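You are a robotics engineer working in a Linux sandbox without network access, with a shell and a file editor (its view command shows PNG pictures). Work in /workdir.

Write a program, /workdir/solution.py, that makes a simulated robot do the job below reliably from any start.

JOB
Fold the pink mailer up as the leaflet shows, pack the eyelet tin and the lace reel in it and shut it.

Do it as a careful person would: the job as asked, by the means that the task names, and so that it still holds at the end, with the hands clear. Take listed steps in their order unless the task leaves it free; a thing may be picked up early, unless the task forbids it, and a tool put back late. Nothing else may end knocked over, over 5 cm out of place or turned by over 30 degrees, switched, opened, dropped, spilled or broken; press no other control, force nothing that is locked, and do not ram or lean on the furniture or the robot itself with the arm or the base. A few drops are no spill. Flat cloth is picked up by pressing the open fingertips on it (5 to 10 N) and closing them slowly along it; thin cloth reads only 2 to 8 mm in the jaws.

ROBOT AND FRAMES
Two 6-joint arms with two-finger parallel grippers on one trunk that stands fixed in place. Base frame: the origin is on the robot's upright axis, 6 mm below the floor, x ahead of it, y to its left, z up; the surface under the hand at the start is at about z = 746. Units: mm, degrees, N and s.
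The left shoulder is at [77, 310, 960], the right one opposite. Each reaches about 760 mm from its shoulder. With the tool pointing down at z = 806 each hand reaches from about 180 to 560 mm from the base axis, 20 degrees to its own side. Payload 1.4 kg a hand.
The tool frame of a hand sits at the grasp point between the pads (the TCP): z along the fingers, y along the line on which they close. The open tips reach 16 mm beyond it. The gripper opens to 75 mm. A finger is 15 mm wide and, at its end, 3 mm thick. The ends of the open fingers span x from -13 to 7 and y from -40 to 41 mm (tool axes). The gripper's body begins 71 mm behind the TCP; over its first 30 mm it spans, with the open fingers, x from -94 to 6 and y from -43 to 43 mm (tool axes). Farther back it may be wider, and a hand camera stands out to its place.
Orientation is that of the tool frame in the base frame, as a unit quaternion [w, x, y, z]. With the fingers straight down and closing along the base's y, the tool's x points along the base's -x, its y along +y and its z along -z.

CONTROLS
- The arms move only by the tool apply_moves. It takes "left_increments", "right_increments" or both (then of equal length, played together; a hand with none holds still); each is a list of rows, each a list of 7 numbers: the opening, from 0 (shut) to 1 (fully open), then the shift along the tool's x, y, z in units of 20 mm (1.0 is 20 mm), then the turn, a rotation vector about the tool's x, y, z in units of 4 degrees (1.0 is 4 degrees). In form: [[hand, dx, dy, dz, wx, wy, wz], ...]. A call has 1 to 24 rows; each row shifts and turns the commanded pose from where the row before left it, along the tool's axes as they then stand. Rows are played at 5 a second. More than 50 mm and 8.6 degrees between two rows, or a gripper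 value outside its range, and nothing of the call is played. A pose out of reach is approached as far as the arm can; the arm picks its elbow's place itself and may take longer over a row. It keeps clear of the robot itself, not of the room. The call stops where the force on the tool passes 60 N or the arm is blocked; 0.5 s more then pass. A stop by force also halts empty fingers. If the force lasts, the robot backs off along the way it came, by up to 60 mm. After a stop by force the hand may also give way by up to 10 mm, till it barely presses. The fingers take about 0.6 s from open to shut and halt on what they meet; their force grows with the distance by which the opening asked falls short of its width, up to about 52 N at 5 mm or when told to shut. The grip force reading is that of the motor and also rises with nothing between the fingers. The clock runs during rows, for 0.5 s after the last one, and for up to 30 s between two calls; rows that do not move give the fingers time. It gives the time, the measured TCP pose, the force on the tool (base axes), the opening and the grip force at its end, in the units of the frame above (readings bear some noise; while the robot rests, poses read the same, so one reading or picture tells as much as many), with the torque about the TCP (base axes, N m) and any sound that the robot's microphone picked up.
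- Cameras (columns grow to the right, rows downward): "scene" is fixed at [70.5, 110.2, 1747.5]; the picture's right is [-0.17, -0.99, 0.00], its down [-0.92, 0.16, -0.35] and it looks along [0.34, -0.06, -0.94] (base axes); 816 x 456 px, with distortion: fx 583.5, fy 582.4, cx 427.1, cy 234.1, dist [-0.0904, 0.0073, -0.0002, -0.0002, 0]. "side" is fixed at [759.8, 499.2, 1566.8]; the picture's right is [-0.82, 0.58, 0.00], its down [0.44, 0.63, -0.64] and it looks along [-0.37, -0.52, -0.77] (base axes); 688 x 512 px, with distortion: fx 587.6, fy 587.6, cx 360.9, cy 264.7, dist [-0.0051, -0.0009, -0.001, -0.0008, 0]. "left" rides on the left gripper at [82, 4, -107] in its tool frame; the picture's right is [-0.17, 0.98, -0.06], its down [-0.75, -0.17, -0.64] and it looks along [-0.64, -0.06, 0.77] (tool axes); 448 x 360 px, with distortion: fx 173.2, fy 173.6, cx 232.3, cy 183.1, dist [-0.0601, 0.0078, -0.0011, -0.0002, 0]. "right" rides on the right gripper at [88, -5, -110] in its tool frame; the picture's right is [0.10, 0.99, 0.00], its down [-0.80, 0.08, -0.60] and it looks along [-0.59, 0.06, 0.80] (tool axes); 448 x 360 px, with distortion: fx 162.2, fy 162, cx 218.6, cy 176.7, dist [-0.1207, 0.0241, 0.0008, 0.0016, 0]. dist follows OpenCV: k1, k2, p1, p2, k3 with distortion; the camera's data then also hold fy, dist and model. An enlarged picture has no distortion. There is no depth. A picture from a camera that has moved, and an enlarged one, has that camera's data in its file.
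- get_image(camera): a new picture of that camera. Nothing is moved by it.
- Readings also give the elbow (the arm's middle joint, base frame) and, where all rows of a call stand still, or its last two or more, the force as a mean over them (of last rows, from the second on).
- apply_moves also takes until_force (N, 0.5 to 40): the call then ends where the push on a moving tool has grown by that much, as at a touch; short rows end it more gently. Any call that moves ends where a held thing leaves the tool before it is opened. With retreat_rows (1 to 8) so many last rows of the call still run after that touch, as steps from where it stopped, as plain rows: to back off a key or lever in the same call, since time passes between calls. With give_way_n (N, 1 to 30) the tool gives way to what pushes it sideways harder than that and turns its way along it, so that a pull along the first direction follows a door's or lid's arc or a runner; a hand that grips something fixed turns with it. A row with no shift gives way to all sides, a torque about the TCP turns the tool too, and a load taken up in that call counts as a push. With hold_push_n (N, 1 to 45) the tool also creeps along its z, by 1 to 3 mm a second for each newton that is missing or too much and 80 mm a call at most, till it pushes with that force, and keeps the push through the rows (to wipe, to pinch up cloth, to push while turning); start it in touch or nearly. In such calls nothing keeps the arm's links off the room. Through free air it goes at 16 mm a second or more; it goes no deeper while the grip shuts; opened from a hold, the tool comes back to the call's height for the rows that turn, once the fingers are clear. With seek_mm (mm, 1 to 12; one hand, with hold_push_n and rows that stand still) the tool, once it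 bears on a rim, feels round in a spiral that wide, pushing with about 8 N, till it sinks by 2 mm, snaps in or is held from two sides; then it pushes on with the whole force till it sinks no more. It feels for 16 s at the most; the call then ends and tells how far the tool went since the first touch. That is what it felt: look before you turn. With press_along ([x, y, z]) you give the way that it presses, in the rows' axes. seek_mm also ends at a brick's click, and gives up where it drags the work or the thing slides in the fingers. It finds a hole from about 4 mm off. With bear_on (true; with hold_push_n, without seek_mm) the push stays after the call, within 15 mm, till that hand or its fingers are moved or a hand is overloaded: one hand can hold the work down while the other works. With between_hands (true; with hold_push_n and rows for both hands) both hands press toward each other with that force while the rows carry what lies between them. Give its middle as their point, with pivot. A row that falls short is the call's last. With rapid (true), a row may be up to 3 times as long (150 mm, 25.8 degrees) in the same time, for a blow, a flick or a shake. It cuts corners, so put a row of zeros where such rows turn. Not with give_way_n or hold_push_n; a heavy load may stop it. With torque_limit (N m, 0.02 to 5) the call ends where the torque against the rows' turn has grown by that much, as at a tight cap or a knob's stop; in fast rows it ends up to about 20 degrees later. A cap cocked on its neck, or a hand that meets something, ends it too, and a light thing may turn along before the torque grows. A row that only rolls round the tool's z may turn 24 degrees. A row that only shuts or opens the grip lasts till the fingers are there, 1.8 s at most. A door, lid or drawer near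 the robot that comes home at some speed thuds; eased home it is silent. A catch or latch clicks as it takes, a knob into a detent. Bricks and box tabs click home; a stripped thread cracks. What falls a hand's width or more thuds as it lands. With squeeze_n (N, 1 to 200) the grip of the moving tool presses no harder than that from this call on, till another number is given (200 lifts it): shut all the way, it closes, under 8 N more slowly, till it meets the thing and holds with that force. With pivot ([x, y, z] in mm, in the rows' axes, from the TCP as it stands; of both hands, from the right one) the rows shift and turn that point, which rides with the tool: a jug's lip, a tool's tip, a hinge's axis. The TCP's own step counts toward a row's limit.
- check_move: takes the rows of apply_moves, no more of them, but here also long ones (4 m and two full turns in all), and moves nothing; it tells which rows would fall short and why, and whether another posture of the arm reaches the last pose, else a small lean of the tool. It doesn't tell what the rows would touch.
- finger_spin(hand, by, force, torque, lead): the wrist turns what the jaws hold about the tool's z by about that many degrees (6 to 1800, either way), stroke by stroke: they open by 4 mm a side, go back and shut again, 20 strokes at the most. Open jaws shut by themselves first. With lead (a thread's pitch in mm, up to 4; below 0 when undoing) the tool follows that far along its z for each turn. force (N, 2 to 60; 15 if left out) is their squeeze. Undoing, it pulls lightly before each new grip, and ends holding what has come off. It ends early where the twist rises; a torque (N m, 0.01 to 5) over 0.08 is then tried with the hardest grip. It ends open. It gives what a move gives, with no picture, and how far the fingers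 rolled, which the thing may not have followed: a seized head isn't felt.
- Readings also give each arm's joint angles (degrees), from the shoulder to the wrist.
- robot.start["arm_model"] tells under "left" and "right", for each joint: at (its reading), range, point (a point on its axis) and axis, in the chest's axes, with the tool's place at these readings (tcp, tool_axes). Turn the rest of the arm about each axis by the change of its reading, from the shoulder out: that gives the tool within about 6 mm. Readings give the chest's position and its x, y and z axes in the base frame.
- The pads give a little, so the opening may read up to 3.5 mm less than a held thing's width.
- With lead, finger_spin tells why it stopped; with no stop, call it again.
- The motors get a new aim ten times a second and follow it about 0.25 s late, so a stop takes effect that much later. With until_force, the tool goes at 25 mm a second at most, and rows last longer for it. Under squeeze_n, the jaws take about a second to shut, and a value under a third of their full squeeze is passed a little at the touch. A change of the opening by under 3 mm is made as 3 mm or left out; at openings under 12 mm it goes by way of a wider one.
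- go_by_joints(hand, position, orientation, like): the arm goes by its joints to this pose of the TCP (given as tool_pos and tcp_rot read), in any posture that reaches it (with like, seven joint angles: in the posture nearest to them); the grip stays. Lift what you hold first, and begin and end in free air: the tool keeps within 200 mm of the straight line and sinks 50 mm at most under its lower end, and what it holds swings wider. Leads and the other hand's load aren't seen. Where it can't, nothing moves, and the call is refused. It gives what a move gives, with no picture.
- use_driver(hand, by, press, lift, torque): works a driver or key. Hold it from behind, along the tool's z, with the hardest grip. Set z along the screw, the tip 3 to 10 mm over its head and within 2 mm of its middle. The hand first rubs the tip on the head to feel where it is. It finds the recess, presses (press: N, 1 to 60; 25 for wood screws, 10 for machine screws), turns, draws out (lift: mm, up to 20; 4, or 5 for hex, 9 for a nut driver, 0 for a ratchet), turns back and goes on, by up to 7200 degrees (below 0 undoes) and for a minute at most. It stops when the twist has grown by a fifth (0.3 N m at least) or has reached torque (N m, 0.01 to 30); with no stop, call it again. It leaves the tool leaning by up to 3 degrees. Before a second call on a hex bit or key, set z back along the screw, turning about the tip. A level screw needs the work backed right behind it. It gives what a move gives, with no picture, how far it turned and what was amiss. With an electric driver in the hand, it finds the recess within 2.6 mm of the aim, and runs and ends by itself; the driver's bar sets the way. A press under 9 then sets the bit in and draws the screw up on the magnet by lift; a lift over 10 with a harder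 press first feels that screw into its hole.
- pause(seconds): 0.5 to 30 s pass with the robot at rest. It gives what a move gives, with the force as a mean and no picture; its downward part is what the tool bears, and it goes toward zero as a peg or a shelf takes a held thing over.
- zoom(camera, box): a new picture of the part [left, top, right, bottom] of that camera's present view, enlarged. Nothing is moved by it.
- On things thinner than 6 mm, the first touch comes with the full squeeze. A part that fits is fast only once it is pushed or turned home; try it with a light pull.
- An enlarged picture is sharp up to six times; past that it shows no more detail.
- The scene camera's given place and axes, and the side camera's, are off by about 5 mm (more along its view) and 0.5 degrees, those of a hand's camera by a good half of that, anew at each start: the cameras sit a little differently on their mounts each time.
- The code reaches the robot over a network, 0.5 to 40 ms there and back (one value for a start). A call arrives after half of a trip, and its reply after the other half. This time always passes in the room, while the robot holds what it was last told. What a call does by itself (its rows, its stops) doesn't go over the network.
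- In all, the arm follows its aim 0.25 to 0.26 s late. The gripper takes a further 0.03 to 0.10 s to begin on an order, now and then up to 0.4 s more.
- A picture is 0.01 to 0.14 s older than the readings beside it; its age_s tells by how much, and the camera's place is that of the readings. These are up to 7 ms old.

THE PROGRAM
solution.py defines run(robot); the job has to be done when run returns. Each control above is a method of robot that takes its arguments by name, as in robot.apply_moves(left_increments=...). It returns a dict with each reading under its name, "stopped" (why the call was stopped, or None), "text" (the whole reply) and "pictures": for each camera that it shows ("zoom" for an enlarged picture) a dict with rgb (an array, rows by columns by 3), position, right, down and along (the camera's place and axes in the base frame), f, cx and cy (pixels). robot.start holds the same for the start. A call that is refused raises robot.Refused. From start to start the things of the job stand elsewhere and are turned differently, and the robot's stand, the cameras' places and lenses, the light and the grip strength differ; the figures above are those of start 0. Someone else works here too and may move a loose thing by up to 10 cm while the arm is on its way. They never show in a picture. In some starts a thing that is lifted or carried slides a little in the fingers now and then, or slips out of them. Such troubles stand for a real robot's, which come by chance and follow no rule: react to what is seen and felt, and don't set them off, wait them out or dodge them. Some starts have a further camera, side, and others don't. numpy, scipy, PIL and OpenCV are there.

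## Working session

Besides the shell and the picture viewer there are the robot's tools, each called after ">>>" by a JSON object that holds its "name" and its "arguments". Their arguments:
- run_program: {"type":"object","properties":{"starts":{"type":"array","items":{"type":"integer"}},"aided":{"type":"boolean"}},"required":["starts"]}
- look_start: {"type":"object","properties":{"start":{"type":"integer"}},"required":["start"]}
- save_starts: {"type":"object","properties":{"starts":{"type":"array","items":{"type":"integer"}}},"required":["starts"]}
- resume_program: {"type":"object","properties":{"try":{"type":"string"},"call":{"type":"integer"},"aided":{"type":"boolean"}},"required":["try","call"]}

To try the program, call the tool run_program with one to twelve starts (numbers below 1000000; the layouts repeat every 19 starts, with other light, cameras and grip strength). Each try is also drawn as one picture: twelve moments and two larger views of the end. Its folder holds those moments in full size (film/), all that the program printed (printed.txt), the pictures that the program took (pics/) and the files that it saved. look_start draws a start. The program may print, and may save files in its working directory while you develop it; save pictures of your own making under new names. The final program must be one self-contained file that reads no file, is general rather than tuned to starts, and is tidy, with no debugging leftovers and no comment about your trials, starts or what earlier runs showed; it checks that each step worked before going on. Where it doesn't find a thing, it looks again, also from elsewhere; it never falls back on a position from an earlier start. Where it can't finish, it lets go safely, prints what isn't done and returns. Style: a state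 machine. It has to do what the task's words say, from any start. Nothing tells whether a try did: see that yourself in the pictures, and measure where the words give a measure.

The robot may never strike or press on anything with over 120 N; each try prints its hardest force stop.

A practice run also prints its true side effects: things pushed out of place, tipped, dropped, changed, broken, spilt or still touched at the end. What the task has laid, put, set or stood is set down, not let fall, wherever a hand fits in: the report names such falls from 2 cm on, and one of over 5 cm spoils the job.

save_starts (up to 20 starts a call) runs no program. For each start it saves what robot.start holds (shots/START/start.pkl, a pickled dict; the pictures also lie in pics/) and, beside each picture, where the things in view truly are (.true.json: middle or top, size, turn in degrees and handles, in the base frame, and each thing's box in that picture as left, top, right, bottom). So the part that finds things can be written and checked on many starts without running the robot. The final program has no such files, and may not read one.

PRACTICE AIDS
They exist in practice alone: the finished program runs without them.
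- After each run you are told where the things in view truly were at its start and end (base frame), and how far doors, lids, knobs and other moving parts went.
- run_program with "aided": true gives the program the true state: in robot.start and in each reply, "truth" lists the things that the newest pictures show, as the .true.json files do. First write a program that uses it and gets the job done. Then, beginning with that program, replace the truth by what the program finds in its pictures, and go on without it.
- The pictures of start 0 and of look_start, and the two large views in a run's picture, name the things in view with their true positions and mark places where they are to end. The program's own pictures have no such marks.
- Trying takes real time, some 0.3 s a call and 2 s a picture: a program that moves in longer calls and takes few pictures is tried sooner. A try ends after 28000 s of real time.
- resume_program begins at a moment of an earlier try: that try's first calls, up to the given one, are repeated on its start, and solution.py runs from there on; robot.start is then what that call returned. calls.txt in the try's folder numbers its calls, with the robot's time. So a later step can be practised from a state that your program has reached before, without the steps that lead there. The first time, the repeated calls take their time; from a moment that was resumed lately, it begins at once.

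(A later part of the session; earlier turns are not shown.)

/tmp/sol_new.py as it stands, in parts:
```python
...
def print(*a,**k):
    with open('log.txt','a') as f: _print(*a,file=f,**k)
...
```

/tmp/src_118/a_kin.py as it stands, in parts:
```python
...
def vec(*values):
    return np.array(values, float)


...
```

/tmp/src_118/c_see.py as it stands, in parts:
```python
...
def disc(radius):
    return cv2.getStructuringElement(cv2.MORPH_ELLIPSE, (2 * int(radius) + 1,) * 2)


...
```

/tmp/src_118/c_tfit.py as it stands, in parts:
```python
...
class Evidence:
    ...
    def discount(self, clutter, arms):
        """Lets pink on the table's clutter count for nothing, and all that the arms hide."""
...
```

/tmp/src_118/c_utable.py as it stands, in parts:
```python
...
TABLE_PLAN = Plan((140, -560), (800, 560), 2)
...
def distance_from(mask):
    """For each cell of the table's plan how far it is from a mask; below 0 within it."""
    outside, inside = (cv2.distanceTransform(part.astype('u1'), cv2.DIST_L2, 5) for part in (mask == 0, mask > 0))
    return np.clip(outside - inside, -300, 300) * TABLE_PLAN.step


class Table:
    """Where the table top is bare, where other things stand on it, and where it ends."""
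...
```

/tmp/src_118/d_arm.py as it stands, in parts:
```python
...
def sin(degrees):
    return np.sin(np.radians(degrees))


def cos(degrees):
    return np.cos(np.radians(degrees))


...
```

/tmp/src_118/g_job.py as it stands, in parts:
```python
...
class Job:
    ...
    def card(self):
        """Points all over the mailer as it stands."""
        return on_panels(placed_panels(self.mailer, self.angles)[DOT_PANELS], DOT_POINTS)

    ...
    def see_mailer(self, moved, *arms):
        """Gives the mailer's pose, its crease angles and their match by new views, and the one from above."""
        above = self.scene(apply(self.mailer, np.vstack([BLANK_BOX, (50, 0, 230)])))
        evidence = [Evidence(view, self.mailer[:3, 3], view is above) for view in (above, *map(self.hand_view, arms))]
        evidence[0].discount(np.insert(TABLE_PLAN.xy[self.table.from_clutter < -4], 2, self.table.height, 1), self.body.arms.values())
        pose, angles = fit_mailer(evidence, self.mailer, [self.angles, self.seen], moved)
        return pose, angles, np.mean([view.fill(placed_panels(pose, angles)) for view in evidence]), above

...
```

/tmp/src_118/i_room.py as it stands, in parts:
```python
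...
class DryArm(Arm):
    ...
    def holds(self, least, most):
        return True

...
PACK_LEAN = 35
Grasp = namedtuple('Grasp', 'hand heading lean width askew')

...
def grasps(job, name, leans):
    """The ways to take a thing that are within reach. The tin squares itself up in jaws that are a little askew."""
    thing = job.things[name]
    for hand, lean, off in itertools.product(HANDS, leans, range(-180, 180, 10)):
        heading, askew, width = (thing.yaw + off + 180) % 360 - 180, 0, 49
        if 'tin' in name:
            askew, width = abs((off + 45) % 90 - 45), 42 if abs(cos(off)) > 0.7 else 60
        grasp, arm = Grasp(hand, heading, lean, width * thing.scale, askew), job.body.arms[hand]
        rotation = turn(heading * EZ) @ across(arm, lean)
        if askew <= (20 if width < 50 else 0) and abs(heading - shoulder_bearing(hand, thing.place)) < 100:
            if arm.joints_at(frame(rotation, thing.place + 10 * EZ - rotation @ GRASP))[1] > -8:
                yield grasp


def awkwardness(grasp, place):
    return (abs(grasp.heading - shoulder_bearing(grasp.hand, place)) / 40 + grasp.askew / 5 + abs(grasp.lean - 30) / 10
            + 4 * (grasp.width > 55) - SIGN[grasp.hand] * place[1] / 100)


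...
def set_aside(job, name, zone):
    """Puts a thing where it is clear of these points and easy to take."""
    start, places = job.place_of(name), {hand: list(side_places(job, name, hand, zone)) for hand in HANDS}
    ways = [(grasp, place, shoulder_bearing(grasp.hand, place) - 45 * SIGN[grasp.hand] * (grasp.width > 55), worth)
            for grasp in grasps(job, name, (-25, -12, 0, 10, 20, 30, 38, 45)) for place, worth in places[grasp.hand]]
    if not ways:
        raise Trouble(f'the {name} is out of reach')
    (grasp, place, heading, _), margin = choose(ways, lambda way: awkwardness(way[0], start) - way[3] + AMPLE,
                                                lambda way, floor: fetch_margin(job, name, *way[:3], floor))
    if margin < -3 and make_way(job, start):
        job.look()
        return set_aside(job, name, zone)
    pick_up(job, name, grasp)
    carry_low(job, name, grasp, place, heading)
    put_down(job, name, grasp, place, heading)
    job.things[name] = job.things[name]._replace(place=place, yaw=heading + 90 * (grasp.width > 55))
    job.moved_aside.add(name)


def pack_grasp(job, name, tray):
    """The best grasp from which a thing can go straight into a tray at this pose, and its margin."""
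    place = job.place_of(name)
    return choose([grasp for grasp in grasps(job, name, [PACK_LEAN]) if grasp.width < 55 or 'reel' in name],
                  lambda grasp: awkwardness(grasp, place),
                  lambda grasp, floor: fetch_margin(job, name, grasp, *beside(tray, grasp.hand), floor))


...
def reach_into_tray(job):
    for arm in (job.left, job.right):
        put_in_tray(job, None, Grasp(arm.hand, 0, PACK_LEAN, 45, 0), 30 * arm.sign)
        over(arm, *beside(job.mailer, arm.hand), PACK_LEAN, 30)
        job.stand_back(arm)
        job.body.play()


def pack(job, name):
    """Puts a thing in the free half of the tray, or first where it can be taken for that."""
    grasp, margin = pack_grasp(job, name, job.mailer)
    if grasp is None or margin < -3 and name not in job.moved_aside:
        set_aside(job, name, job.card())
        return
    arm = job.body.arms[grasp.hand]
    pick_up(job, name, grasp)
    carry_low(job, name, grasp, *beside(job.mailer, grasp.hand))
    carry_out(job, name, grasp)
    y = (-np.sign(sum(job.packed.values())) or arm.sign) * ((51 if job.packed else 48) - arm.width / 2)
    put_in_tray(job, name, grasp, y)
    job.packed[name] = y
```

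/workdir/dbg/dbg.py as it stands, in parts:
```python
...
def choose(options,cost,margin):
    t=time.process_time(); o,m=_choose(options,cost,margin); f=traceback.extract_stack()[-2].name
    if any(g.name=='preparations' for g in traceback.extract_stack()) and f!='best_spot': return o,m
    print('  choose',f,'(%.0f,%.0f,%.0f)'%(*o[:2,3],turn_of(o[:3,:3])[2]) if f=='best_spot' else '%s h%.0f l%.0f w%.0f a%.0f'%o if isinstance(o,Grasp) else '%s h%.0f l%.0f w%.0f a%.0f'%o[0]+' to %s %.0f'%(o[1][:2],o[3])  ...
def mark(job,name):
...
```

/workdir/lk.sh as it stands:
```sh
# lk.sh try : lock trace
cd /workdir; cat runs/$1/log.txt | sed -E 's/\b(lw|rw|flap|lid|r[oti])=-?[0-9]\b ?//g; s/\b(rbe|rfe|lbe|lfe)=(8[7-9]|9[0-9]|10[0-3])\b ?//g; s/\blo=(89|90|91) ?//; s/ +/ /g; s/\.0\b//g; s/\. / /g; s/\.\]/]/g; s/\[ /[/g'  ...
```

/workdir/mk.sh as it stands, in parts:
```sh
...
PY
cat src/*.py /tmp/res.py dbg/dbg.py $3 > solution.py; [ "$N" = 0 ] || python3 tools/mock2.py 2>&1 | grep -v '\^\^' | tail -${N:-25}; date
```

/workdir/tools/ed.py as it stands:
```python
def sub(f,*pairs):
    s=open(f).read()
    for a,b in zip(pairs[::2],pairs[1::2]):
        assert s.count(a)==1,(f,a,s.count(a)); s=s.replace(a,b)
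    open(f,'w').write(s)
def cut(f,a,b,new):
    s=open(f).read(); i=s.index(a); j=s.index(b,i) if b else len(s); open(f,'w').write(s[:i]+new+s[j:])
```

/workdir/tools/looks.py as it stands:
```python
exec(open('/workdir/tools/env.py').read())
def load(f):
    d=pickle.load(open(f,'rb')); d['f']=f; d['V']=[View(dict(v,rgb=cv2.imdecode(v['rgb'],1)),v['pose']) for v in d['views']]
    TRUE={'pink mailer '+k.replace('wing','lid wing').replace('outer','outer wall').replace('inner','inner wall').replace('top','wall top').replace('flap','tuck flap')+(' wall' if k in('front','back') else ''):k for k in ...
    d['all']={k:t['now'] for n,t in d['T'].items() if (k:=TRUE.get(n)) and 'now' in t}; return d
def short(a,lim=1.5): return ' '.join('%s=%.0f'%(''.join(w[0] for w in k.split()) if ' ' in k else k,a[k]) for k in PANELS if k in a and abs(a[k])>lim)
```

```bash
cd /workdir && cat > tools/packs.py <<'E'
import pickle,glob,sys,re,numpy as np
for d in sys.argv[1:]:
    out=[]
    marks=re.findall(r'MARK (\d+) (.*) t=',open(d+'/log.txt').read())
    for (n0,name),(n,_) in zip(marks,marks[1:]):
        if name.startswith('pack') or name.startswith('crease'):
            T=pickle.load(open(f'{d}/mark_{int(n):03d}.pkl','rb'))['R']['T']; m=T['pink mailer']; a=np.radians(m['yaw']+90)
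            s=name.split()[-1]+':'
            for k in ('eyelet tin','lace reel'):
                v=np.array(T[k]['centre'])-m['centre']; x,y=v[0]*np.cos(a)+v[1]*np.sin(a),-v[0]*np.sin(a)+v[1]*np.cos(a)
                if abs(y)<70 and abs(x)<50: s+=' %s(%.0f,%.0f,%.0f%s)'%(k.split()[1][0],x,y,v[2],' %.0f'%((T[k]['yaw']-m['yaw'])%180-90) if 'tin' in k else '')
            out.append(s)
    print(d[5:],*out, [T[k]['size'] for k in ('eyelet tin','lace reel')] if out else '')
E
python3 tools/packs.py runs/118_* runs/127_*; cat src/c_tfit.py
```

```text
118_start133 tin: t(1,26,9 0) reel: t(1,28,9 0) r(2,-30,10) flap: t(-2,27,9 -1) r(-1,-30,10) [[65.0, 45.0, 16.0], [51.0, 48.0, 18.0]]
118_start39 
118_start40 tin: t(2,-32,10 0) reel: t(2,-32,10 0) r(4,27,10) flap: t(-3,-32,10 -1) r(1,27,10) [[56.0, 39.0, 18.0], [49.0, 46.0, 17.0]]
118_start41 
118_start42 tin: tin: t(10,31,10 -2) reel: t(10,31,10 -2) r(1,-30,11) flap: t(10,31,10 -1) r(0,-30,11) [[58.0, 40.0, 16.0], [52.0, 50.0, 18.0]]
118_start46 tin: t(2,28,9 1) reel: t(2,28,9 1) r(1,-27,10) flap: t(1,28,9 0) r(-0,-28,10) [[62.0, 43.0, 16.0], [50.0, 47.0, 17.0]]
118_start51 tin: t(4,-27,10 9) reel: t(4,-33,10 7) r(-3,28,11) flap: t(-9,-31,10 -6) r(4,30,11) [[63.0, 44.0, 17.0], [53.0, 50.0, 18.0]]
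118_start52 tin: t(-1,-27,11 1) reel: t(-1,-29,11 1) r(1,28,10) flap: t(-3,-29,11 1) r(0,28,10) [[60.0, 42.0, 18.0], [49.0, 46.0, 17.0]]
118_start54 tin: t(6,29,9 -1) reel: t(7,32,9 -3) r(-3,-24,11) flap: t(6,33,9 -3) r(-4,-24,11) [[57.0, 40.0, 17.0], [55.0, 52.0, 19.0]]
118_start55 tin: tin: t(0,26,10 -2) reel: t(7,32,10 -6) r(7,-22,11) flap: t(7,32,10 -6) r(7,-22,11) [[65.0, 45.0, 18.0], [54.0, 51.0, 19.0]]
118_start66 
118_start75 tin: t(6,25,11 -3) reel: t(8,31,11 -6) r(3,-28,11) flap: t(7,30,11 -7) r(2,-31,11) [[64.0, 45.0, 18.0], [52.0, 49.0, 18.0]]
127_start191 tin: t(5,28,10 -1) reel: t(8,34,10 -5) r(-0,-24,11) flap: t(6,34,9 -5) r(-3,-25,11) [[64.0, 45.0, 16.0], [55.0, 52.0, 19.0]]
127_start193 tin: t(6,31,11 0) reel: t(6,31,11 0) r(4,-27,10) flap: t(-2,31,11 0) r(-0,-28,10) [[57.0, 40.0, 18.0], [49.0, 46.0, 17.0]]
127_start194 tin: tin: t(0,30,10 -1) reel: t(0,30,10 -1) r(1,-27,11) flap: t(-1,29,10 -1) r(-1,-28,11) [[58.0, 40.0, 16.0], [52.0, 50.0, 18.0]]
127_start195 
127_start196 tin: t(-1,-25,10 1) reel: t(5,-31,10 3) r(8,24,11) flap: t(6,-32,10 4) r(9,22,11) [[63.0, 44.0, 17.0], [54.0, 52.0, 19.0]]
127_start197 tin: tin: t(3,30,10 -1) reel: t(3,30,10 -1) reel: t(3,29,10 -1) r(0,-28,10) flap: t(2,29,10 -1) r(-0,-28,10) [[59.0, 42.0, 17.0], [50.0, 48.0, 17.0]]
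127_start199 tin: t(1,-25,10 -1) reel: t(1,-28,10 0) r(1,29,11) flap: t(-5,-30,10 -5) r(4,30,11) [[60.0, 42.0, 17.0], [52.0, 49.0, 18.0]]
127_start200 tin: t(-2,22,10 87) reel: t(2,24,10 87) r(5,-27,20) flap: t(4,24,10 87) r(7,-29,19) [[56.0, 39.0, 18.0], [53.0, 50.0, 18.0]]
127_start201 tin: t(0,-27,10 2) reel: t(0,-27,10 2) r(3,30,10) flap: t(0,-27,10 2) r(3,30,10) [[62.0, 44.0, 18.0], [50.0, 47.0, 17.0]]
127_start202 tin: t(2,28,9 0) reel: t(3,34,9 -1) r(2,-25,11) flap: t(10,28,9 7) r(-13,-27,11) [[59.0, 41.0, 16.0], [53.0, 51.0, 18.0]]
127_start203 tin: t(1,-26,10 11) reel: t(3,-32,10 7) r(1,27,11) flap: t(2,-32,10 7) r(0,27,11) [[63.0, 44.0, 17.0], [53.0, 50.0, 18.0]]
127_start205 tin: t(3,26,10 -2) reel: t(3,26,10 -2) r(3,-31,10) flap: t(-2,26,10 0) r(0,-31,10) [[61.0, 42.0, 17.0], [48.0, 46.0, 17.0]]


# ---------------------------------------------------------------- seeing how the mailer is folded

CUT_POINTS, CUT_NORMALS, CUT_PANELS = blank_rim(1.2)
SLAB_CORNERS = np.vstack(SLABS)
SLAB_PANELS = np.repeat(range(len(SLABS)), [len(slab) for slab in SLABS])
SLAB_ENDS = np.cumsum([len(slab) for slab in SLABS])[:-1]
CREASE_RANGE = {'base': (-2, 90), 'back': (-3, 93), 'lid': (-12, 95), 'outer': (-3, 92), 'top': (-5, 99)}
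CREASE_RANGES = np.array([CREASE_RANGE.get(name.split()[-1], (-16, 150)) for name in PANELS])


def placed_panels(pose, angles):
    poses = panel_poses(angles)
    return pose @ np.array([poses[name] for name in PANELS])


def on_panels(poses, points):
    return np.einsum('nij,nj->ni', poses[:, :3, :3], points) + poses[:, :3, 3]


def hidden(points, eye, poses):
    """Which points have a panel between them and the eye."""
    eyes = np.einsum('pi,pij->pj', eye - poses[:, :3, 3], poses[:, :3, :3])[:, None]
    rays = (points - eye) @ poses[:, :3, :3]
    share = -eyes[..., 2] / (rays[..., 2] + 1e-9)
    panels = sample(BLANK_PANELS, np.round(BLANK_PLAN.cells(eyes + share[..., None] * rays)))
    return ((panels == np.arange(1, len(poses) + 1)[:, None]) & (share > 0) & (share < 0.996)).any(0)


class Evidence:
    """What a view tells of the mailer: where it shows pink card and, from above, the card's fluted cut edges."""

    def __init__(self, view, middle, from_above):
        self.view, self.edges = view, None
        around = Plan(middle[:2] - 260, middle[:2] + 260, 8).pixels(view, middle[2])
        around, (red, green, blue) = around[view.holds(around)], cv2.split(view.rgb)
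        grey_red, grey_blue = (np.minimum(green * np.percentile(sample((band + 1) / (green + 1), around), share), 255)
                               for band, share in ((red, 30), (blue, 60)))
        redness = np.log((red + 20) / (grey_red + 20)) + 0.42 * np.log(np.maximum(262 - 1.025 * grey_red, 7) / (262 - red))
        brownness = np.log((grey_blue + 20) / (blue + 20))
        self.card = np.clip((redness - 4 * np.maximum(brownness - 0.025, 0) - 0.17) / 0.08, -1, 1)
        telling = np.clip(4 * green / np.median(sample(green, around)) - 1.2, 0.1, 1)
        self.card = np.maximum(self.card, -telling * ~binary_fill_holes(self.card > 0))
        self.worth = (1 if from_above else 0.4) * (np.linalg.norm(view.pose[:3, 3] - middle) / view.focal[0]) ** 2
        if from_above:
            self.edges = np.clip(np.sqrt(abs(cv2.cornerMinEigenVal(np.log(green + 25), 5))) / 0.1 - 0.25, -1, 1)

    def discount(self, clutter, arms):
        """Lets pink on the table's clutter count for nothing, and all that the arms hide."""
        view, (others, hiding) = self.view, np.zeros((2, *self.card.shape), 'u1')
        pixels = view.pixels(clutter)
        others[tuple(pixels[view.holds(pixels), ::-1].astype(int).T)] = 1
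        for arm in arms:
            for middle, radius in zip(*arm.balls(arm.joints()[0])):
                size = radius * view.focal[0] / np.linalg.norm(middle - view.pose[:3, 3])
                cv2.circle(hiding, view.pixels(middle).astype(int).tolist(), int(size), 1, -1)
        self.card = np.minimum(self.card, 1 - cv2.dilate(others, disc(2))) * (1 - hiding)
        self.edges *= 1 - hiding

    def outline(self, poses):
        mask = np.zeros(self.card.shape, 'u1')
        pixels = np.clip(self.view.pixels(on_panels(poses[SLAB_PANELS], SLAB_CORNERS)), -2e3, 2e3)
        for corners in np.split(np.round(16 * pixels).astype('i4'), SLAB_ENDS):
            cv2.fillConvexPoly(mask, cv2.convexHull(corners), 1, shift=4)
        return mask

    def fill(self, poses):
        """How surely there is card all over the outline of these panels, from -1 to 1."""
        return cv2.mean(self.card, self.outline(poses) * (self.card != 0))[0]

    def score(self, poses):
        """How well the view bears these poses of the panels out, in square millimetres of card."""
        mask = self.outline(poses)
        score = self.worth * cv2.mean(self.card, mask)[0] * cv2.countNonZero(mask)
        if self.edges is not None:
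            eye, points = self.view.pose[:3, 3], on_panels(poses[CUT_PANELS], CUT_POINTS)
            facing = ((on_panels(poses[CUT_PANELS], CUT_POINTS + CUT_NORMALS) - points) * unit(eye - points)).sum(1)
            points, facing = points[facing > 0], facing[facing > 0]
            pixels = self.view.pixels(points)
            seen = self.view.holds(pixels) & ~hidden(points, eye, poses)
            pixels, facing = pixels[seen], facing[seen]
            crowd = np.maximum(1 - cdist(pixels, pixels) / 6, 0).sum(1)
            score += 50 * sample(self.edges, pixels) @ (facing / crowd) if seen.any() else 0
        return score


def climb(score, start, spread, rounds):
    """Seeks the highest score near a start: tries points round it, and draws their spread after the best ones."""
    chance, best = np.random.default_rng(0), (score(start), start)
    mean, shape = start, np.diag(spread ** 2)
    for _ in range(rounds):
        steps = chance.multivariate_normal(0 * start, shape, 10)
        tried = sorted(((score(x), x) for x in mean + np.vstack([steps, -steps])), key=lambda pair: -pair[0])
        steps = np.array([x for _, x in tried[:5]]) - mean
        mean, shape = mean + steps.mean(0), 0.72 * shape + 0.04 * steps.T @ steps
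        best = max(best, tried[0], key=lambda pair: pair[0])
    return best[1]


def fit_mailer(evidence, pose, guesses, moved):
    """The mailer's pose and crease angles that match the views best, from guesses at the angles.

    The moved creases may be at any angle.
    """
    names = list(PANELS)
    priors = np.array([[0, 0, 0, *map(guess.get, names)] for guess in guesses])
    middle = on_panels(placed_panels(pose, guesses[0])[SLAB_PANELS], SLAB_CORNERS).mean(0)
    cost = vec(0, 0, 0, *(0.3 if name in moved else 6 for name in names))
    base, back, *free = [3 + names.index(name) for name in ('base', 'back', *moved)]

    def shape(x):
        return frame(origin=(*x[:2], 0)) @ about(middle, x[2] * EZ) @ pose, dict(zip(names, x[3:]))

    def score(x):
        poses = placed_panels(*shape(x))
        overbent = abs(x[3:] - np.clip(x[3:], *CREASE_RANGES.T)).sum() + max(x[base] - x[back] - 3, 0)
        return sum(view.score(poses) for view in evidence) - cost @ np.minimum(abs(x - priors).min(0), 40) - 500 * overbent

    def scan(x, axes, *ranges):
        steps = [np.eye(len(x))[axes].T @ step for step in itertools.product(*ranges)]
        return max([x] + [x + step for step in steps], key=score)

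    def refine(x, axes, spread, rounds):
        basis = np.eye(len(x))[axes]
        spreads = spread * np.r_[1, 1, 0.7, [1.5] * (len(axes) - 3)]
        return x + climb(lambda step: score(x + step @ basis), 0 * spreads, spreads, rounds) @ basis

    def locate(prior, yaw, tipped):
        x = np.r_[0, 0, yaw, tipped, prior[4:]]
        for step in (64, 32, 32, 16, 16, 8, 4):
            x = scan(x, [0, 1, 2], (-step, 0, step), (-step, 0, step), (-step / 2, 0, step / 2))
        return x

    starts = [(priors[0], yaw, 0) for yaw in (-60, 60)]
    for prior in np.unique(priors, axis=0):
        starts += [(prior, 0, share * prior[back]) for share in ((0, 0.5, 1) if 10 < prior[back] < 70 else (0,))]
    x = max(itertools.starmap(locate, starts), key=score)
    for spread in (4, 2):
        for axis in free:
            x = scan(x, [axis], np.arange(-12, 150, 4) - x[axis])
        for pair in itertools.combinations(free, 2) if spread > 2 else ():
            x = scan(x, list(pair), *(np.arange(0, 121, 12) - x[axis] for axis in pair))
        x = scan(x, [base], vec(0, x[back] * (x[back] < 70)) - x[base])
        x = refine(x, sorted({0, 1, 2, back, *free, *[base] * int(x[base] > 5)}), spread, 12)
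        for axis in range(4, len(x)):
            x = scan(x, [axis], spread * vec(-7, -5, -3, -2, -1, 1, 2, 3, 5, 7))
    return shape(refine(x, [0, 1, 2] + free, 0.7, 6))
```

```bash
cd /workdir && cat tools/evcmp.py | head -30; python3 tools/evcmp.py 127:195:58
```

```text
"""fit vs truth: scores and pictures. args run:start:n ..."""
exec(open('/workdir/tools/ev.py').read().split("if __name__")[0])
ims=[]
for a in sys.argv[1:]:
    r,s,n=a.split(':'); d=load('runs/%s_start%s/look_%03d.pkl'%(r,s,int(n))); E=evid(d); t=time.time()
    pose,ang=fit_mailer(E,d['mailer'],[d['angles'],d['seen']],d['moved']); T=dict(d['angles'],**d['true'])
    print(a,'%.0fs'%(time.time()-t),d['moved']); print(' prior',short(d['angles'])); print(' fit  ',short(ang),[round(e.score(placed_panels(pose,ang))) for e in E]); print(' true ',short(T),[round(e.score(placed_panels(d['pose'],T))) for e in E])
    im=draw(d,d['pose'],T); ims+=[im[0],im[len(E)],im[len(E)-1],im[-1]]
show(ims,4,330)
127:195:58 3s ()
 prior 
 fit   front=42 lfe=-14 lbe=2 lw=4 rfe=-2 rbe=2 rw=4 rt=2 [73545, 37312, 32915]
 true   [70822, 37755, 33093]
```

View /workdir/v/m.png

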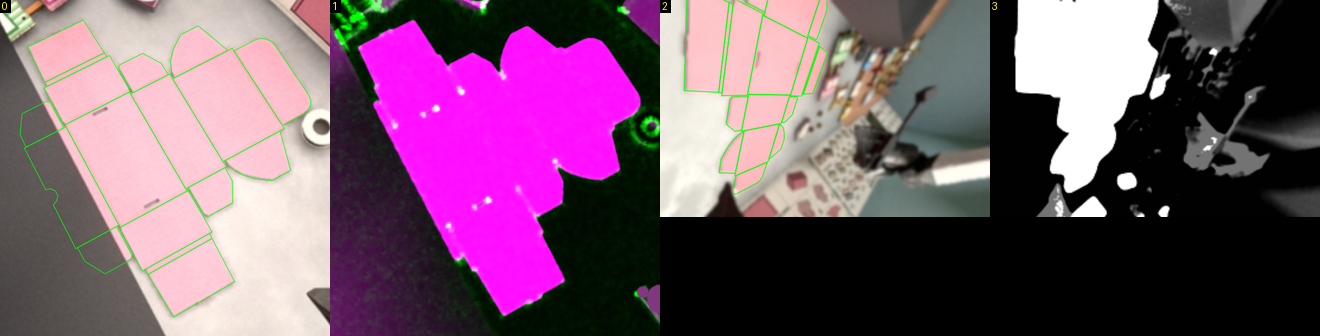

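```bash
cd /workdir; sed -n 1,114p src/c_utable.py; sed -n '/def evid/,/return/p' tools/ev.py
```

```text
# ---------------------------------------------------------------- the table and the things on it

TABLE_PLAN = Plan((140, -560), (800, 560), 2)
CLUTTER_HEIGHT = 20
THING_HEIGHT = 17.5
Thing = namedtuple('Thing', 'match place yaw scale')


def slopes(image):
    """The slope of an image on a plan, along x and along y."""
    return np.stack([cv2.Sobel(image, -1, 0, 1), cv2.Sobel(image, -1, 1, 0)], -1) / 8


def distance_from(mask):
    """For each cell of the table's plan how far it is from a mask; below 0 within it."""
    outside, inside = (cv2.distanceTransform(part.astype('u1'), cv2.DIST_L2, 5) for part in (mask == 0, mask > 0))
    return np.clip(outside - inside, -300, 300) * TABLE_PLAN.step


class Table:
    """Where the table top is bare, where other things stand on it, and where it ends."""

    def __init__(self, view, blank):
        self.height = blank[2, 3] - CARD / 2
        pixels = TABLE_PLAN.pixels(view, self.height)
        self.seen = view.holds(pixels)
        shades = np.log(sample(view.rgb, pixels) + 20)
        edges = np.linalg.norm(slopes(shades), axis=-1).max(-1) > 0.042
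        edges = cv2.morphologyEx(edges.astype('u1'), cv2.MORPH_OPEN, np.ones((2, 2)))
        card = cv2.dilate(TABLE_PLAN.mask([apply(blank, outline) for *_, outline in PANELS.values()]), disc(4))
        smooth = cv2.morphologyEx((self.seen & (edges + card == 0)).astype('u1'), cv2.MORPH_OPEN, disc(4))
        parts = cv2.connectedComponents(smooth)[1]
        beside = (cv2.dilate(card, disc(10)) & smooth) > 0
        tint = shades - np.median(shades[beside], 0)
        bare = np.isin(parts, parts[beside & (np.ptp(tint, axis=-1) < 0.05) & (abs(tint[..., 1]) < 0.3)])
        under_base = np.round(TABLE_PLAN.cells(apply(blank, PANELS['base'][3]))).astype('i4')
        hull = cv2.convexHull(np.vstack([cv2.findNonZero(bare.astype('u1')).reshape(-1, 2), under_base]))
        top = cv2.fillConvexPoly(np.zeros_like(card), hull, 1)
        self.from_edge = distance_from(top == 0)
        near_side = np.maximum.accumulate(top, 0) == 0
        clutter = self.seen & ~bare & ~near_side & (card == 0)
        self.clutter = cv2.morphologyEx(clutter.astype('u1'), cv2.MORPH_OPEN, disc(3))
        self.from_clutter = distance_from(self.clutter)

    def free(self, place):
        """Notes that what stands at a place is a thing of the job, not clutter."""
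        self.clutter[np.linalg.norm(TABLE_PLAN.xy - place[:2], axis=-1) < 48] = 0
        self.clutter = cv2.morphologyEx(self.clutter, cv2.MORPH_OPEN, disc(3))
        self.from_clutter = distance_from(self.clutter)

    def look_up(self, distances, points):
        return sample(distances, np.clip(TABLE_PLAN.cells(points), 0, vec(*distances.shape[::-1]) - 1))

    def gaps(self, points):
        """How far points are from the clutter, which is taken to be the higher the wider it is."""
        beside = self.look_up(self.from_clutter, points)
        return beside + np.maximum(points[:, 2] - self.height - CLUTTER_HEIGHT, 0)

    def inset(self, points):
        return self.look_up(self.from_edge, points)


def oval(half_length, half_width):
    angles = np.radians(np.arange(0, 360, 9))
    round_one = np.column_stack([np.cos(angles), np.sin(angles), 0 * angles])
    return round_one * (half_length, half_width, 0), unit(round_one * (half_width, half_length, 0))


# Outlines on a thing's top: points, outward normals, and whether it gets brighter (1), darker (-1) or either outward.
MARKINGS = {
    'lace reel': [(*oval(11.3, 11.3), 1), (*oval(25.8, 25.8), -1)],
    'eyelet tin': [(*oval(27.5, 18), -1), (*rim_of(vec((30, 21, 0), (-30, 21, 0), (-30, -21, 0), (30, -21, 0))), 0)],
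}


def edge_ways(normals):
    """An edge's direction with its sense, and without it."""
    x, y = normals[..., 0], normals[..., 1]
    return np.stack([x, y, x * x - y * y, 2 * x * y], -1)


def marking(name, yaw, scale):
    """Points on a thing's outlines, and weights on the edge ways that are expected there."""
    rotation = turn(yaw * EZ).T
    weights = [edge_ways(normals @ rotation) * (sense, sense, 1 - abs(sense), 1 - abs(sense)) / (2 * len(normals))
               for _, normals, sense in MARKINGS[name]]
    return scale * np.vstack([points for points, *_ in MARKINGS[name]]) @ rotation, np.vstack(weights)


def find_thing(view, table, name, middle=vec(470, 0), reach=560):
    """The best match for a thing within reach of a place. One that stands free counts for more."""
    plan = Plan(np.maximum(middle[:2] - reach, (120, -600)), np.minimum(middle[:2] + reach, (820, 600)), 2)
    top = table.height + THING_HEIGHT
    slope = slopes(np.log(sample(view.rgb[..., 1], plan.pixels(view, top)) + 20))
    steep = np.linalg.norm(slope, axis=-1, keepdims=True)
    ways = (edge_ways(unit(slope)) * steep / (steep + 0.02)).astype('f4')
    ring = cv2.circle(np.zeros((65, 65), 'f4'), (32, 32), 28, 1, 6)
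    crowded = cv2.filter2D(sample(table.clutter, TABLE_PLAN.cells(plan.xy)).astype('f4'), -1, 0.3 * ring / ring.sum())
    found = []
    for yaw in range(0, 180, 12) if 'tin' in name else [0]:
        points, weights = marking(name, yaw, 1)
        template = np.zeros((41, 41, 4), 'f4')
        np.add.at(template, tuple(np.round(points[:, :2] / 2).astype(int).T + 20), weights)
        _, match, _, (column, row) = cv2.minMaxLoc(cv2.matchTemplate(ways, template, cv2.TM_CCORR) - crowded[20:-20, 20:-20])
        found.append((match, *plan.xy[row + 20, column + 20], yaw, 1))

    def score(x):
        points, weights = marking(name, x[2], np.clip(x[3], 0.88, 1.12))
        return (sample(ways, plan.cells(points[:, :2] + x[:2])) * weights).sum() - sample(crowded, plan.cells([x]))[0]

    x = climb(score, vec(*max(found)[1:]), vec(1, 1, 3, 0.04), 10)
    return Thing(score(x), vec(*x[:2], table.height), x[2], np.clip(x[3], 0.88, 1.12))
def evid(d): 
    T=pickle.load(open(sorted(glob.glob(os.path.dirname(d['f'])+'/mark_*.pkl'))[-1],'rb'))['table']; c=np.insert(TABLE_PLAN.xy[distance_from(cv2.imdecode(T[1],0))<-4],2,T[0],1)
    m=d['mailer'][:3,3]; E=[Evidence(d['V'][0],m,True)]+[Evidence(v,m,False) for v in d['V'][1:]]
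    mk=[f for f in sorted(glob.glob(os.path.dirname(d['f'])+'/mark_*.pkl')) if f[-7:]>=d['f'][-7:]]; A=[]
    for h,a in pickle.load(open(mk[0],'rb'))['arms'].items() if mk else ():
        A.append(Arm.__new__(Arm)); A[-1].__dict__.update(a)
        if len(E)==2 and h=='right': A[-1].read=d['pose']@about(vec(49,-75,0),16*EZ)@P(on_back_ear(A[-1],89),across(A[-1],51),PINCH)
    E[0].discount(c,A); return E
```

```bash
cd /workdir && python3 - <<'E'
exec(open('tools/ed.py').read())
cut('src/c_tfit.py','    def discount(self','        for arm in arms:\n            for middle','''    def discount(self, table, arms):
        """Lets pink on the table's clutter count for nothing, and all that the robot's body and arms hide."""
        view, (others, body, hiding) = self.view, np.zeros((3, *self.card.shape), 'f4')
        pixels = view.pixels(np.insert(TABLE_PLAN.xy[table.from_clutter < -4], 2, table.height, 1))
        others[tuple(pixels[view.holds(pixels), ::-1].astype(int).T)] = 1
        edge = TABLE_PLAN.xy[table.from_edge > 0][:, 0].min()
        before_table = np.insert(vec((edge, 600), (edge, -600), (0, -600), (0, 600)), 2, table.height, 1)
        cv2.fillConvexPoly(body, view.pixels(before_table).astype('i4'), 1)
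''')
sub('src/c_tfit.py','np.minimum(self.card, 1 - cv2.dilate(others, disc(2))) * (1 - hiding)','np.clip(self.card, body - 1, 1 - cv2.dilate(others, disc(2))) * (1 - hiding)')
sub('src/g_job.py','evidence[0].discount(np.insert(TABLE_PLAN.xy[self.table.from_clutter < -4], 2, self.table.height, 1), self.body.arms.values())','evidence[0].discount(self.table, self.body.arms.values())')
sub('tools/ev.py',"c=np.insert(TABLE_PLAN.xy[distance_from(cv2.imdecode(T[1],0))<-4],2,T[0],1)","c=Table.__new__(Table); c.height=T[0]; c.from_clutter,c.from_edge=(distance_from(cv2.imdecode(t,0)) for t in T[1:])")
sub('src/i_room.py',"'hand heading lean width askew')","'hand heading lean width askew lengthwise')",
"""        heading, askew, width = (thing.yaw + off + 180) % 360 - 180, 0, 49
        if 'tin' in name:
            askew, width = abs((off + 45) % 90 - 45), 42 if abs(cos(off)) > 0.7 else 60
        grasp, arm = Grasp(hand, heading, lean, width * thing.scale, askew), job.body.arms[hand]
""","""        heading, askew, width = (thing.yaw + off + 180) % 360 - 180, 0, 49
        lengthwise = 'tin' in name and abs(cos(off)) < 0.7
        if 'tin' in name:
            askew, width = abs((off + 45) % 90 - 45), 60 if lengthwise else 42
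        grasp, arm = Grasp(hand, heading, lean, width * thing.scale, askew, lengthwise), job.body.arms[hand]
""","askew <= (20 if width < 50 else 0)","askew <= (0 if lengthwise else 20)",
"+ 4 * (grasp.width > 55)","+ 4 * grasp.lengthwise","* (grasp.width > 55), worth","* grasp.lengthwise, worth","90 * (grasp.width > 55))","90 * grasp.lengthwise)",
"if grasp.width < 55 or 'reel' in name]","if not grasp.lengthwise]","Grasp(arm.hand, 0, PACK_LEAN, 45, 0)","Grasp(arm.hand, 0, PACK_LEAN, 45, 0, False)",
"y = (-np.sign(sum(job.packed.values())) or arm.sign) * ((51 if job.packed else 48) - arm.width / 2)","y = 27 * (-np.sign(sum(job.packed.values())) or arm.sign)")
sub('dbg/dbg.py',"'%s h%.0f l%.0f w%.0f a%.0f'%o if","'%s h%.0f l%.0f w%.0f a%.0f'%o[:5] if","a%.0f'%o[0]+","a%.0f'%o[0][:5]+")
E
python3 tools/evcmp.py 127:195:58 127:195:69 127:195:87; for s in 191 193 194 196 197 199 201 202 203 205; do echo $s $(grep MARK runs/127_start$s/log.txt | sed -E 's/MARK [0-9]+ //; s/ t=.*//' | sort | uniq -c | awk '$1>1' | grep -v -e 'raise the back' | tr -s ' ' | tr '\n' ';'); done; grep -h 'MATCH\|POSE' runs/127_*/log.txt | grep -v 'back=[78]' | cut -c1-140 | head -40
```

```text
127:195:58 2s ()
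 prior 
 fit   lbe=2 lw=2 rbe=2 rw=2 rt=4 [79244, 37714, 33467]
 true   [79155, 37755, 33093]
127:195:69 3s ()
 prior front=42 lfe=-14 lbe=2 lw=4 rfe=-2 rbe=2 rw=4 rt=2
 fit   front=12 lfe=-6 lbe=2 lw=2 rfe=-4 rbe=2 rw=4 rt=4 [78834, 37235, 33211]
 true  front=42 lfe=-14 rfe=-2 rbe=2 rw=4 [78914, 35448, 32603]
127:195:87 3s ['left back ear', 'right back ear']
 prior front=72 back=2 lid=-4 flap=4 lfe=-14 lbe=2 lw=2 rfe=-4 rbe=102 rw=4 rt=2
 fit   front=30 lid=-2 flap=2 lfe=-14 lbe=2 lw=2 rfe=-6 rbe=105 rw=2 rt=2 [76746, 37676, 31728]
 true  front=72 back=2 lid=-4 flap=4 lfe=-14 rfe=-4 rbe=102 rw=4 rt=2 [76638, 35223, 30968]
191 5 shift the mailer;
193 2 lock the left inner wall; 8 shift the mailer;
194 2 fold a first ear; 2 move the lace reel aside; 2 pack the eyelet tin; 3 shift the mailer;
196 3 shift the mailer;
197 2 move the eyelet tin aside; 2 pack the eyelet tin; 2 pack the lace reel; 6 shift the mailer;
199 4 shift the mailer;
201 2 fold a first ear; 3 shift the mailer;
202 2 shift the mailer;
203 5 shift the mailer;
205 3 shift the mailer;
  see 323 (412,-38,-0) back=90 lw=4 TRUE rbe=74 POSE [1. 1. 2.] 0 tilt 1
  see 122 (352,-30,-1) lbe=106 MATCH 0.63
  see 192 (383,-92,-1) back=40 MATCH 0.76
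  see 303 (332,-47,9) base=45 back=43 lo=52 lt=37 li=13 POSE [15. -1. 36.] 1 tilt 47
  see 396 (412,-29,3) back=90 lt=98 ro=91 rt=86 ri=28 POSE [-2.  2.  0.] -1 tilt 0
  see 484 (410,-28,5) lfe=111 rw=98 POSE [-2.  0.  0.] -2 tilt 0
  see 381 (417,-54,-5) back=91 ro=90 rt=83 ri=12 TRUE lfe=89 POSE [-3.  1.  0.] -0 tilt 0
  see 390 (416,-54,-5) back=92 TRUE lfe=89 POSE [-2.  1.  0.] 0 tilt 0
  see 404 (416,-54,-5)  TRUE lfe=89 lbe=89 POSE [-2.  1.  0.] 0 tilt 0
```

```bash
cd /workdir && python3 tools/sum.py 127_start193 | fold -w 230; grep -l 'MATCH 0.63' runs/127_*/log.txt; python3 tools/sum.py 127_start197 | fold -w 230
```

```text
## 127_start193 left: [] front=89 back=91 lid=92 flap=88 lfe=90 lbe=90 lw=96 lo=90 lt=84 li=96 rfe=90 rbe=90 rw=96 ro=90 rt=87 ri=92
0 find blank (364,-93,-1) reel 0.88 [595 -362] 1 tin LOST; 58 seek (364,-93,-1); 67 move eyelet tin aside | L h-32 l30 w39 a0 to [630 220] -9 m=-14 (364,-93,-1); 78 fold a first ear | ((R,(40,65),0,0),0) (365,-95,-1) lbe=2 rbe=104
 | (350,-30,0) m=-3; 96 shift | (R,0) (351,-31,-0) rbe=90 | (350,-30,0) m=-3; 104 fold L back ear (352,-30,-1) lbe=106 MATCH 0.63; 122 make out how lies (352,-30,-1) base=0 front=-2 back=-1 lid=0 lo=0 ro=0 | (370,-110,-5); 128 shi
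ft | (R,0) (371,-111,-5); 136 raise back (371,-112,-5) back=20; 147 raise back (371,-113,-6) back=37 | (370,-90,0); 160 shift | (R,0) (369,-91,-0); 168 lift front (385,-90,0) base=0 front=41 back=37 rfe=28 TRUE rfe=0; 180 steady b
ack (383,-92,-1) back=40 MATCH 0.76 | (400,-70,10) m=7; 192 shift | (L,15) (401,-67,10) lbe=92 rfe=2 | (400,-70,10) m=7; 200 shift | (L,15) (405,-69,12); 208 stand front up (407,-71,11) front=83; 224 fold R front ear (409,-71,12) 
front=83 rfe=102 TRUE lw=0; 244 fold L front ear (413,-71,11) front=83 lfe=102; 263 raise L outer (414,-73,11) lo=52 lt=54 li=1 | (380,-30,0); 280 shift | (R,None) (381,-29,-1); 289 lock L inner (361,-39,13) back=87 TRUE lid=-0 rw
=0 ro=1 POSE [2 3 3] 1 tilt 2 !! L hand would come too near chest in roll_side_wall>stand_outer_wall (332,-47,9) base=45 back=43 lo=52 lt=37 li=13 POSE [15 -1 36] 1 tilt 47; 303 set base down (412,-21,10) base=0 | (400,-30,0); 309
 shift | (R,None) (402,-30,-0) TRUE rw=0; 318 lock L inner (395,-29,2) back=88 TRUE rbe=76 rw=0 (403,-28,-1) back=77 lo=89 lt=95 li=11; 339 press L tab home (400,-24,0) back=88 TRUE rbe=74 tilt 1 [click] (400,-25,0) back=87 lt=81;
 356 raise R outer (398,-20,-0) rbe=100 ro=52 rt=61 ri=-1; 373 lock R inner [click] (400,-17,0) back=87 ro=89 rt=79 ri=-4 TRUE lw=0; 390 press R tab home (399,-18,1) back=87; 400 pack eyelet tin | L h-8 l35 w39 a0 m=-1 (399,-18,1)
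 lt=67; 414 pack lace reel | R h-9 l35 w47 a0 (399,-18,1); 428 fold L wing (401,-16,1) lw=101; 448 fold R wing (405,-18,2) rw=100; 468 crease tuck flap (408,-21,3) flap=50 | (380,-30,0); 480 shift | (L,None) (378,-30,1) rbe=112; 4
89 shut lid (368,-37,-1) lid=85 flap=88; 514 press lid home (368,-36,-0) lid=92; 521 end
runs/127_start193/log.txt
## 127_start197 left: [] front=89 back=91 lid=92 flap=88 lfe=90 lbe=90 lw=96 lo=90 lt=94 li=85 rfe=90 rbe=90 rw=96 ro=90 rt=87 ri=92
0 find blank (264,-90,-38) reel 0.94 [226 -350] 4 tin 0.80 [462 139] 124; 58 move eyelet tin aside | L h-56 l20 w43 a0 to [540 160] 6 (265,-90,-38) tin 0.83 [540 160] -16 err [2 3]; 69 fold a first ear | ((R,(40,65),0,-10),0) m=7 
(266,-91,-38) lbe=-2 rbe=105 | (300,-70,15) m=3; 88 shift | (R,0) (299,-71,15) rbe=93 | (300,-50,15) m=2; 97 fold L back ear (299,-70,15) lbe=102 | (300,-50,15) m=2; 116 raise back (298,-73,14) back=25 | (340,-50,0); 127 shift | (
L,0) (339,-49,0) lbe=92; 135 raise back (339,-51,-1) back=38 | (310,-30,25); 147 move eyelet tin aside | L h-16 l30 w40 a0 to [500 300] 5 (339,-51,-1) | (310,-30,25); 158 shift | (L,0) (309,-27,25); 166 lift front (324,-18,26) bas
e=-1 front=47 back=39 | (380,-30,0); 178 shift | (L,15) (383,-33,1); 186 steady back (381,-33,-1) back=40 | (410,-70,0); 198 shift | (L,15) (412,-65,0); 206 stand front up (414,-68,0) front=84; 222 fold R front ear (413,-67,0) fro
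nt=84 rfe=102; 242 fold L front ear (416,-68,0) front=84 lfe=101; 262 raise L outer (416,-72,1) lo=49 lt=53 li=6; 279 lock L inner (410,-72,2) back=91 TRUE rbe=75 (411,-67,0) back=81 lo=89 lt=63 li=21 rbe=83; 301 press L tab home 
(410,-65,-1) back=89 TRUE rbe=72 [click] (410,-65,-1) back=90; 319 raise R outer (409,-56,-4) rbe=93 ro=52 rt=37 ri=24; 336 lock R inner [click] (408,-51,-3) back=91 ro=89 rt=73 ri=2; 351 press R tab home (407,-52,-3) back=90; 360
 pack eyelet tin | L h0 l35 w39 a0 !! eyelet tin is not where it lay in pick_up (407,-52,-3) tin LOST; 371 seek (407,-52,-3); 378 pack eyelet tin | L h-2 l35 w41 a0 tin 0.77 [535 347] -1 err [-3 3] (407,-52,-3); 392 pack lace reel
 | R h-110 l35 w48 a0 m=-14 | R h-20 l-12 w48 a0 to [450 -300] 5 (407,-52,-3); 403 pack lace reel | R h3 l35 w48 a0 (407,-52,-3); 417 fold L wing (405,-51,-3) lw=98; 437 fold R wing (404,-53,-3) rw=99; 457 crease tuck flap (404,-5
0,-2) flap=52 | (360,-50,0); 470 shift | (L,None) (358,-52,0) lt=45; 479 shut lid (353,-54,-0) lid=95 flap=90 lt=57; 501 end
```

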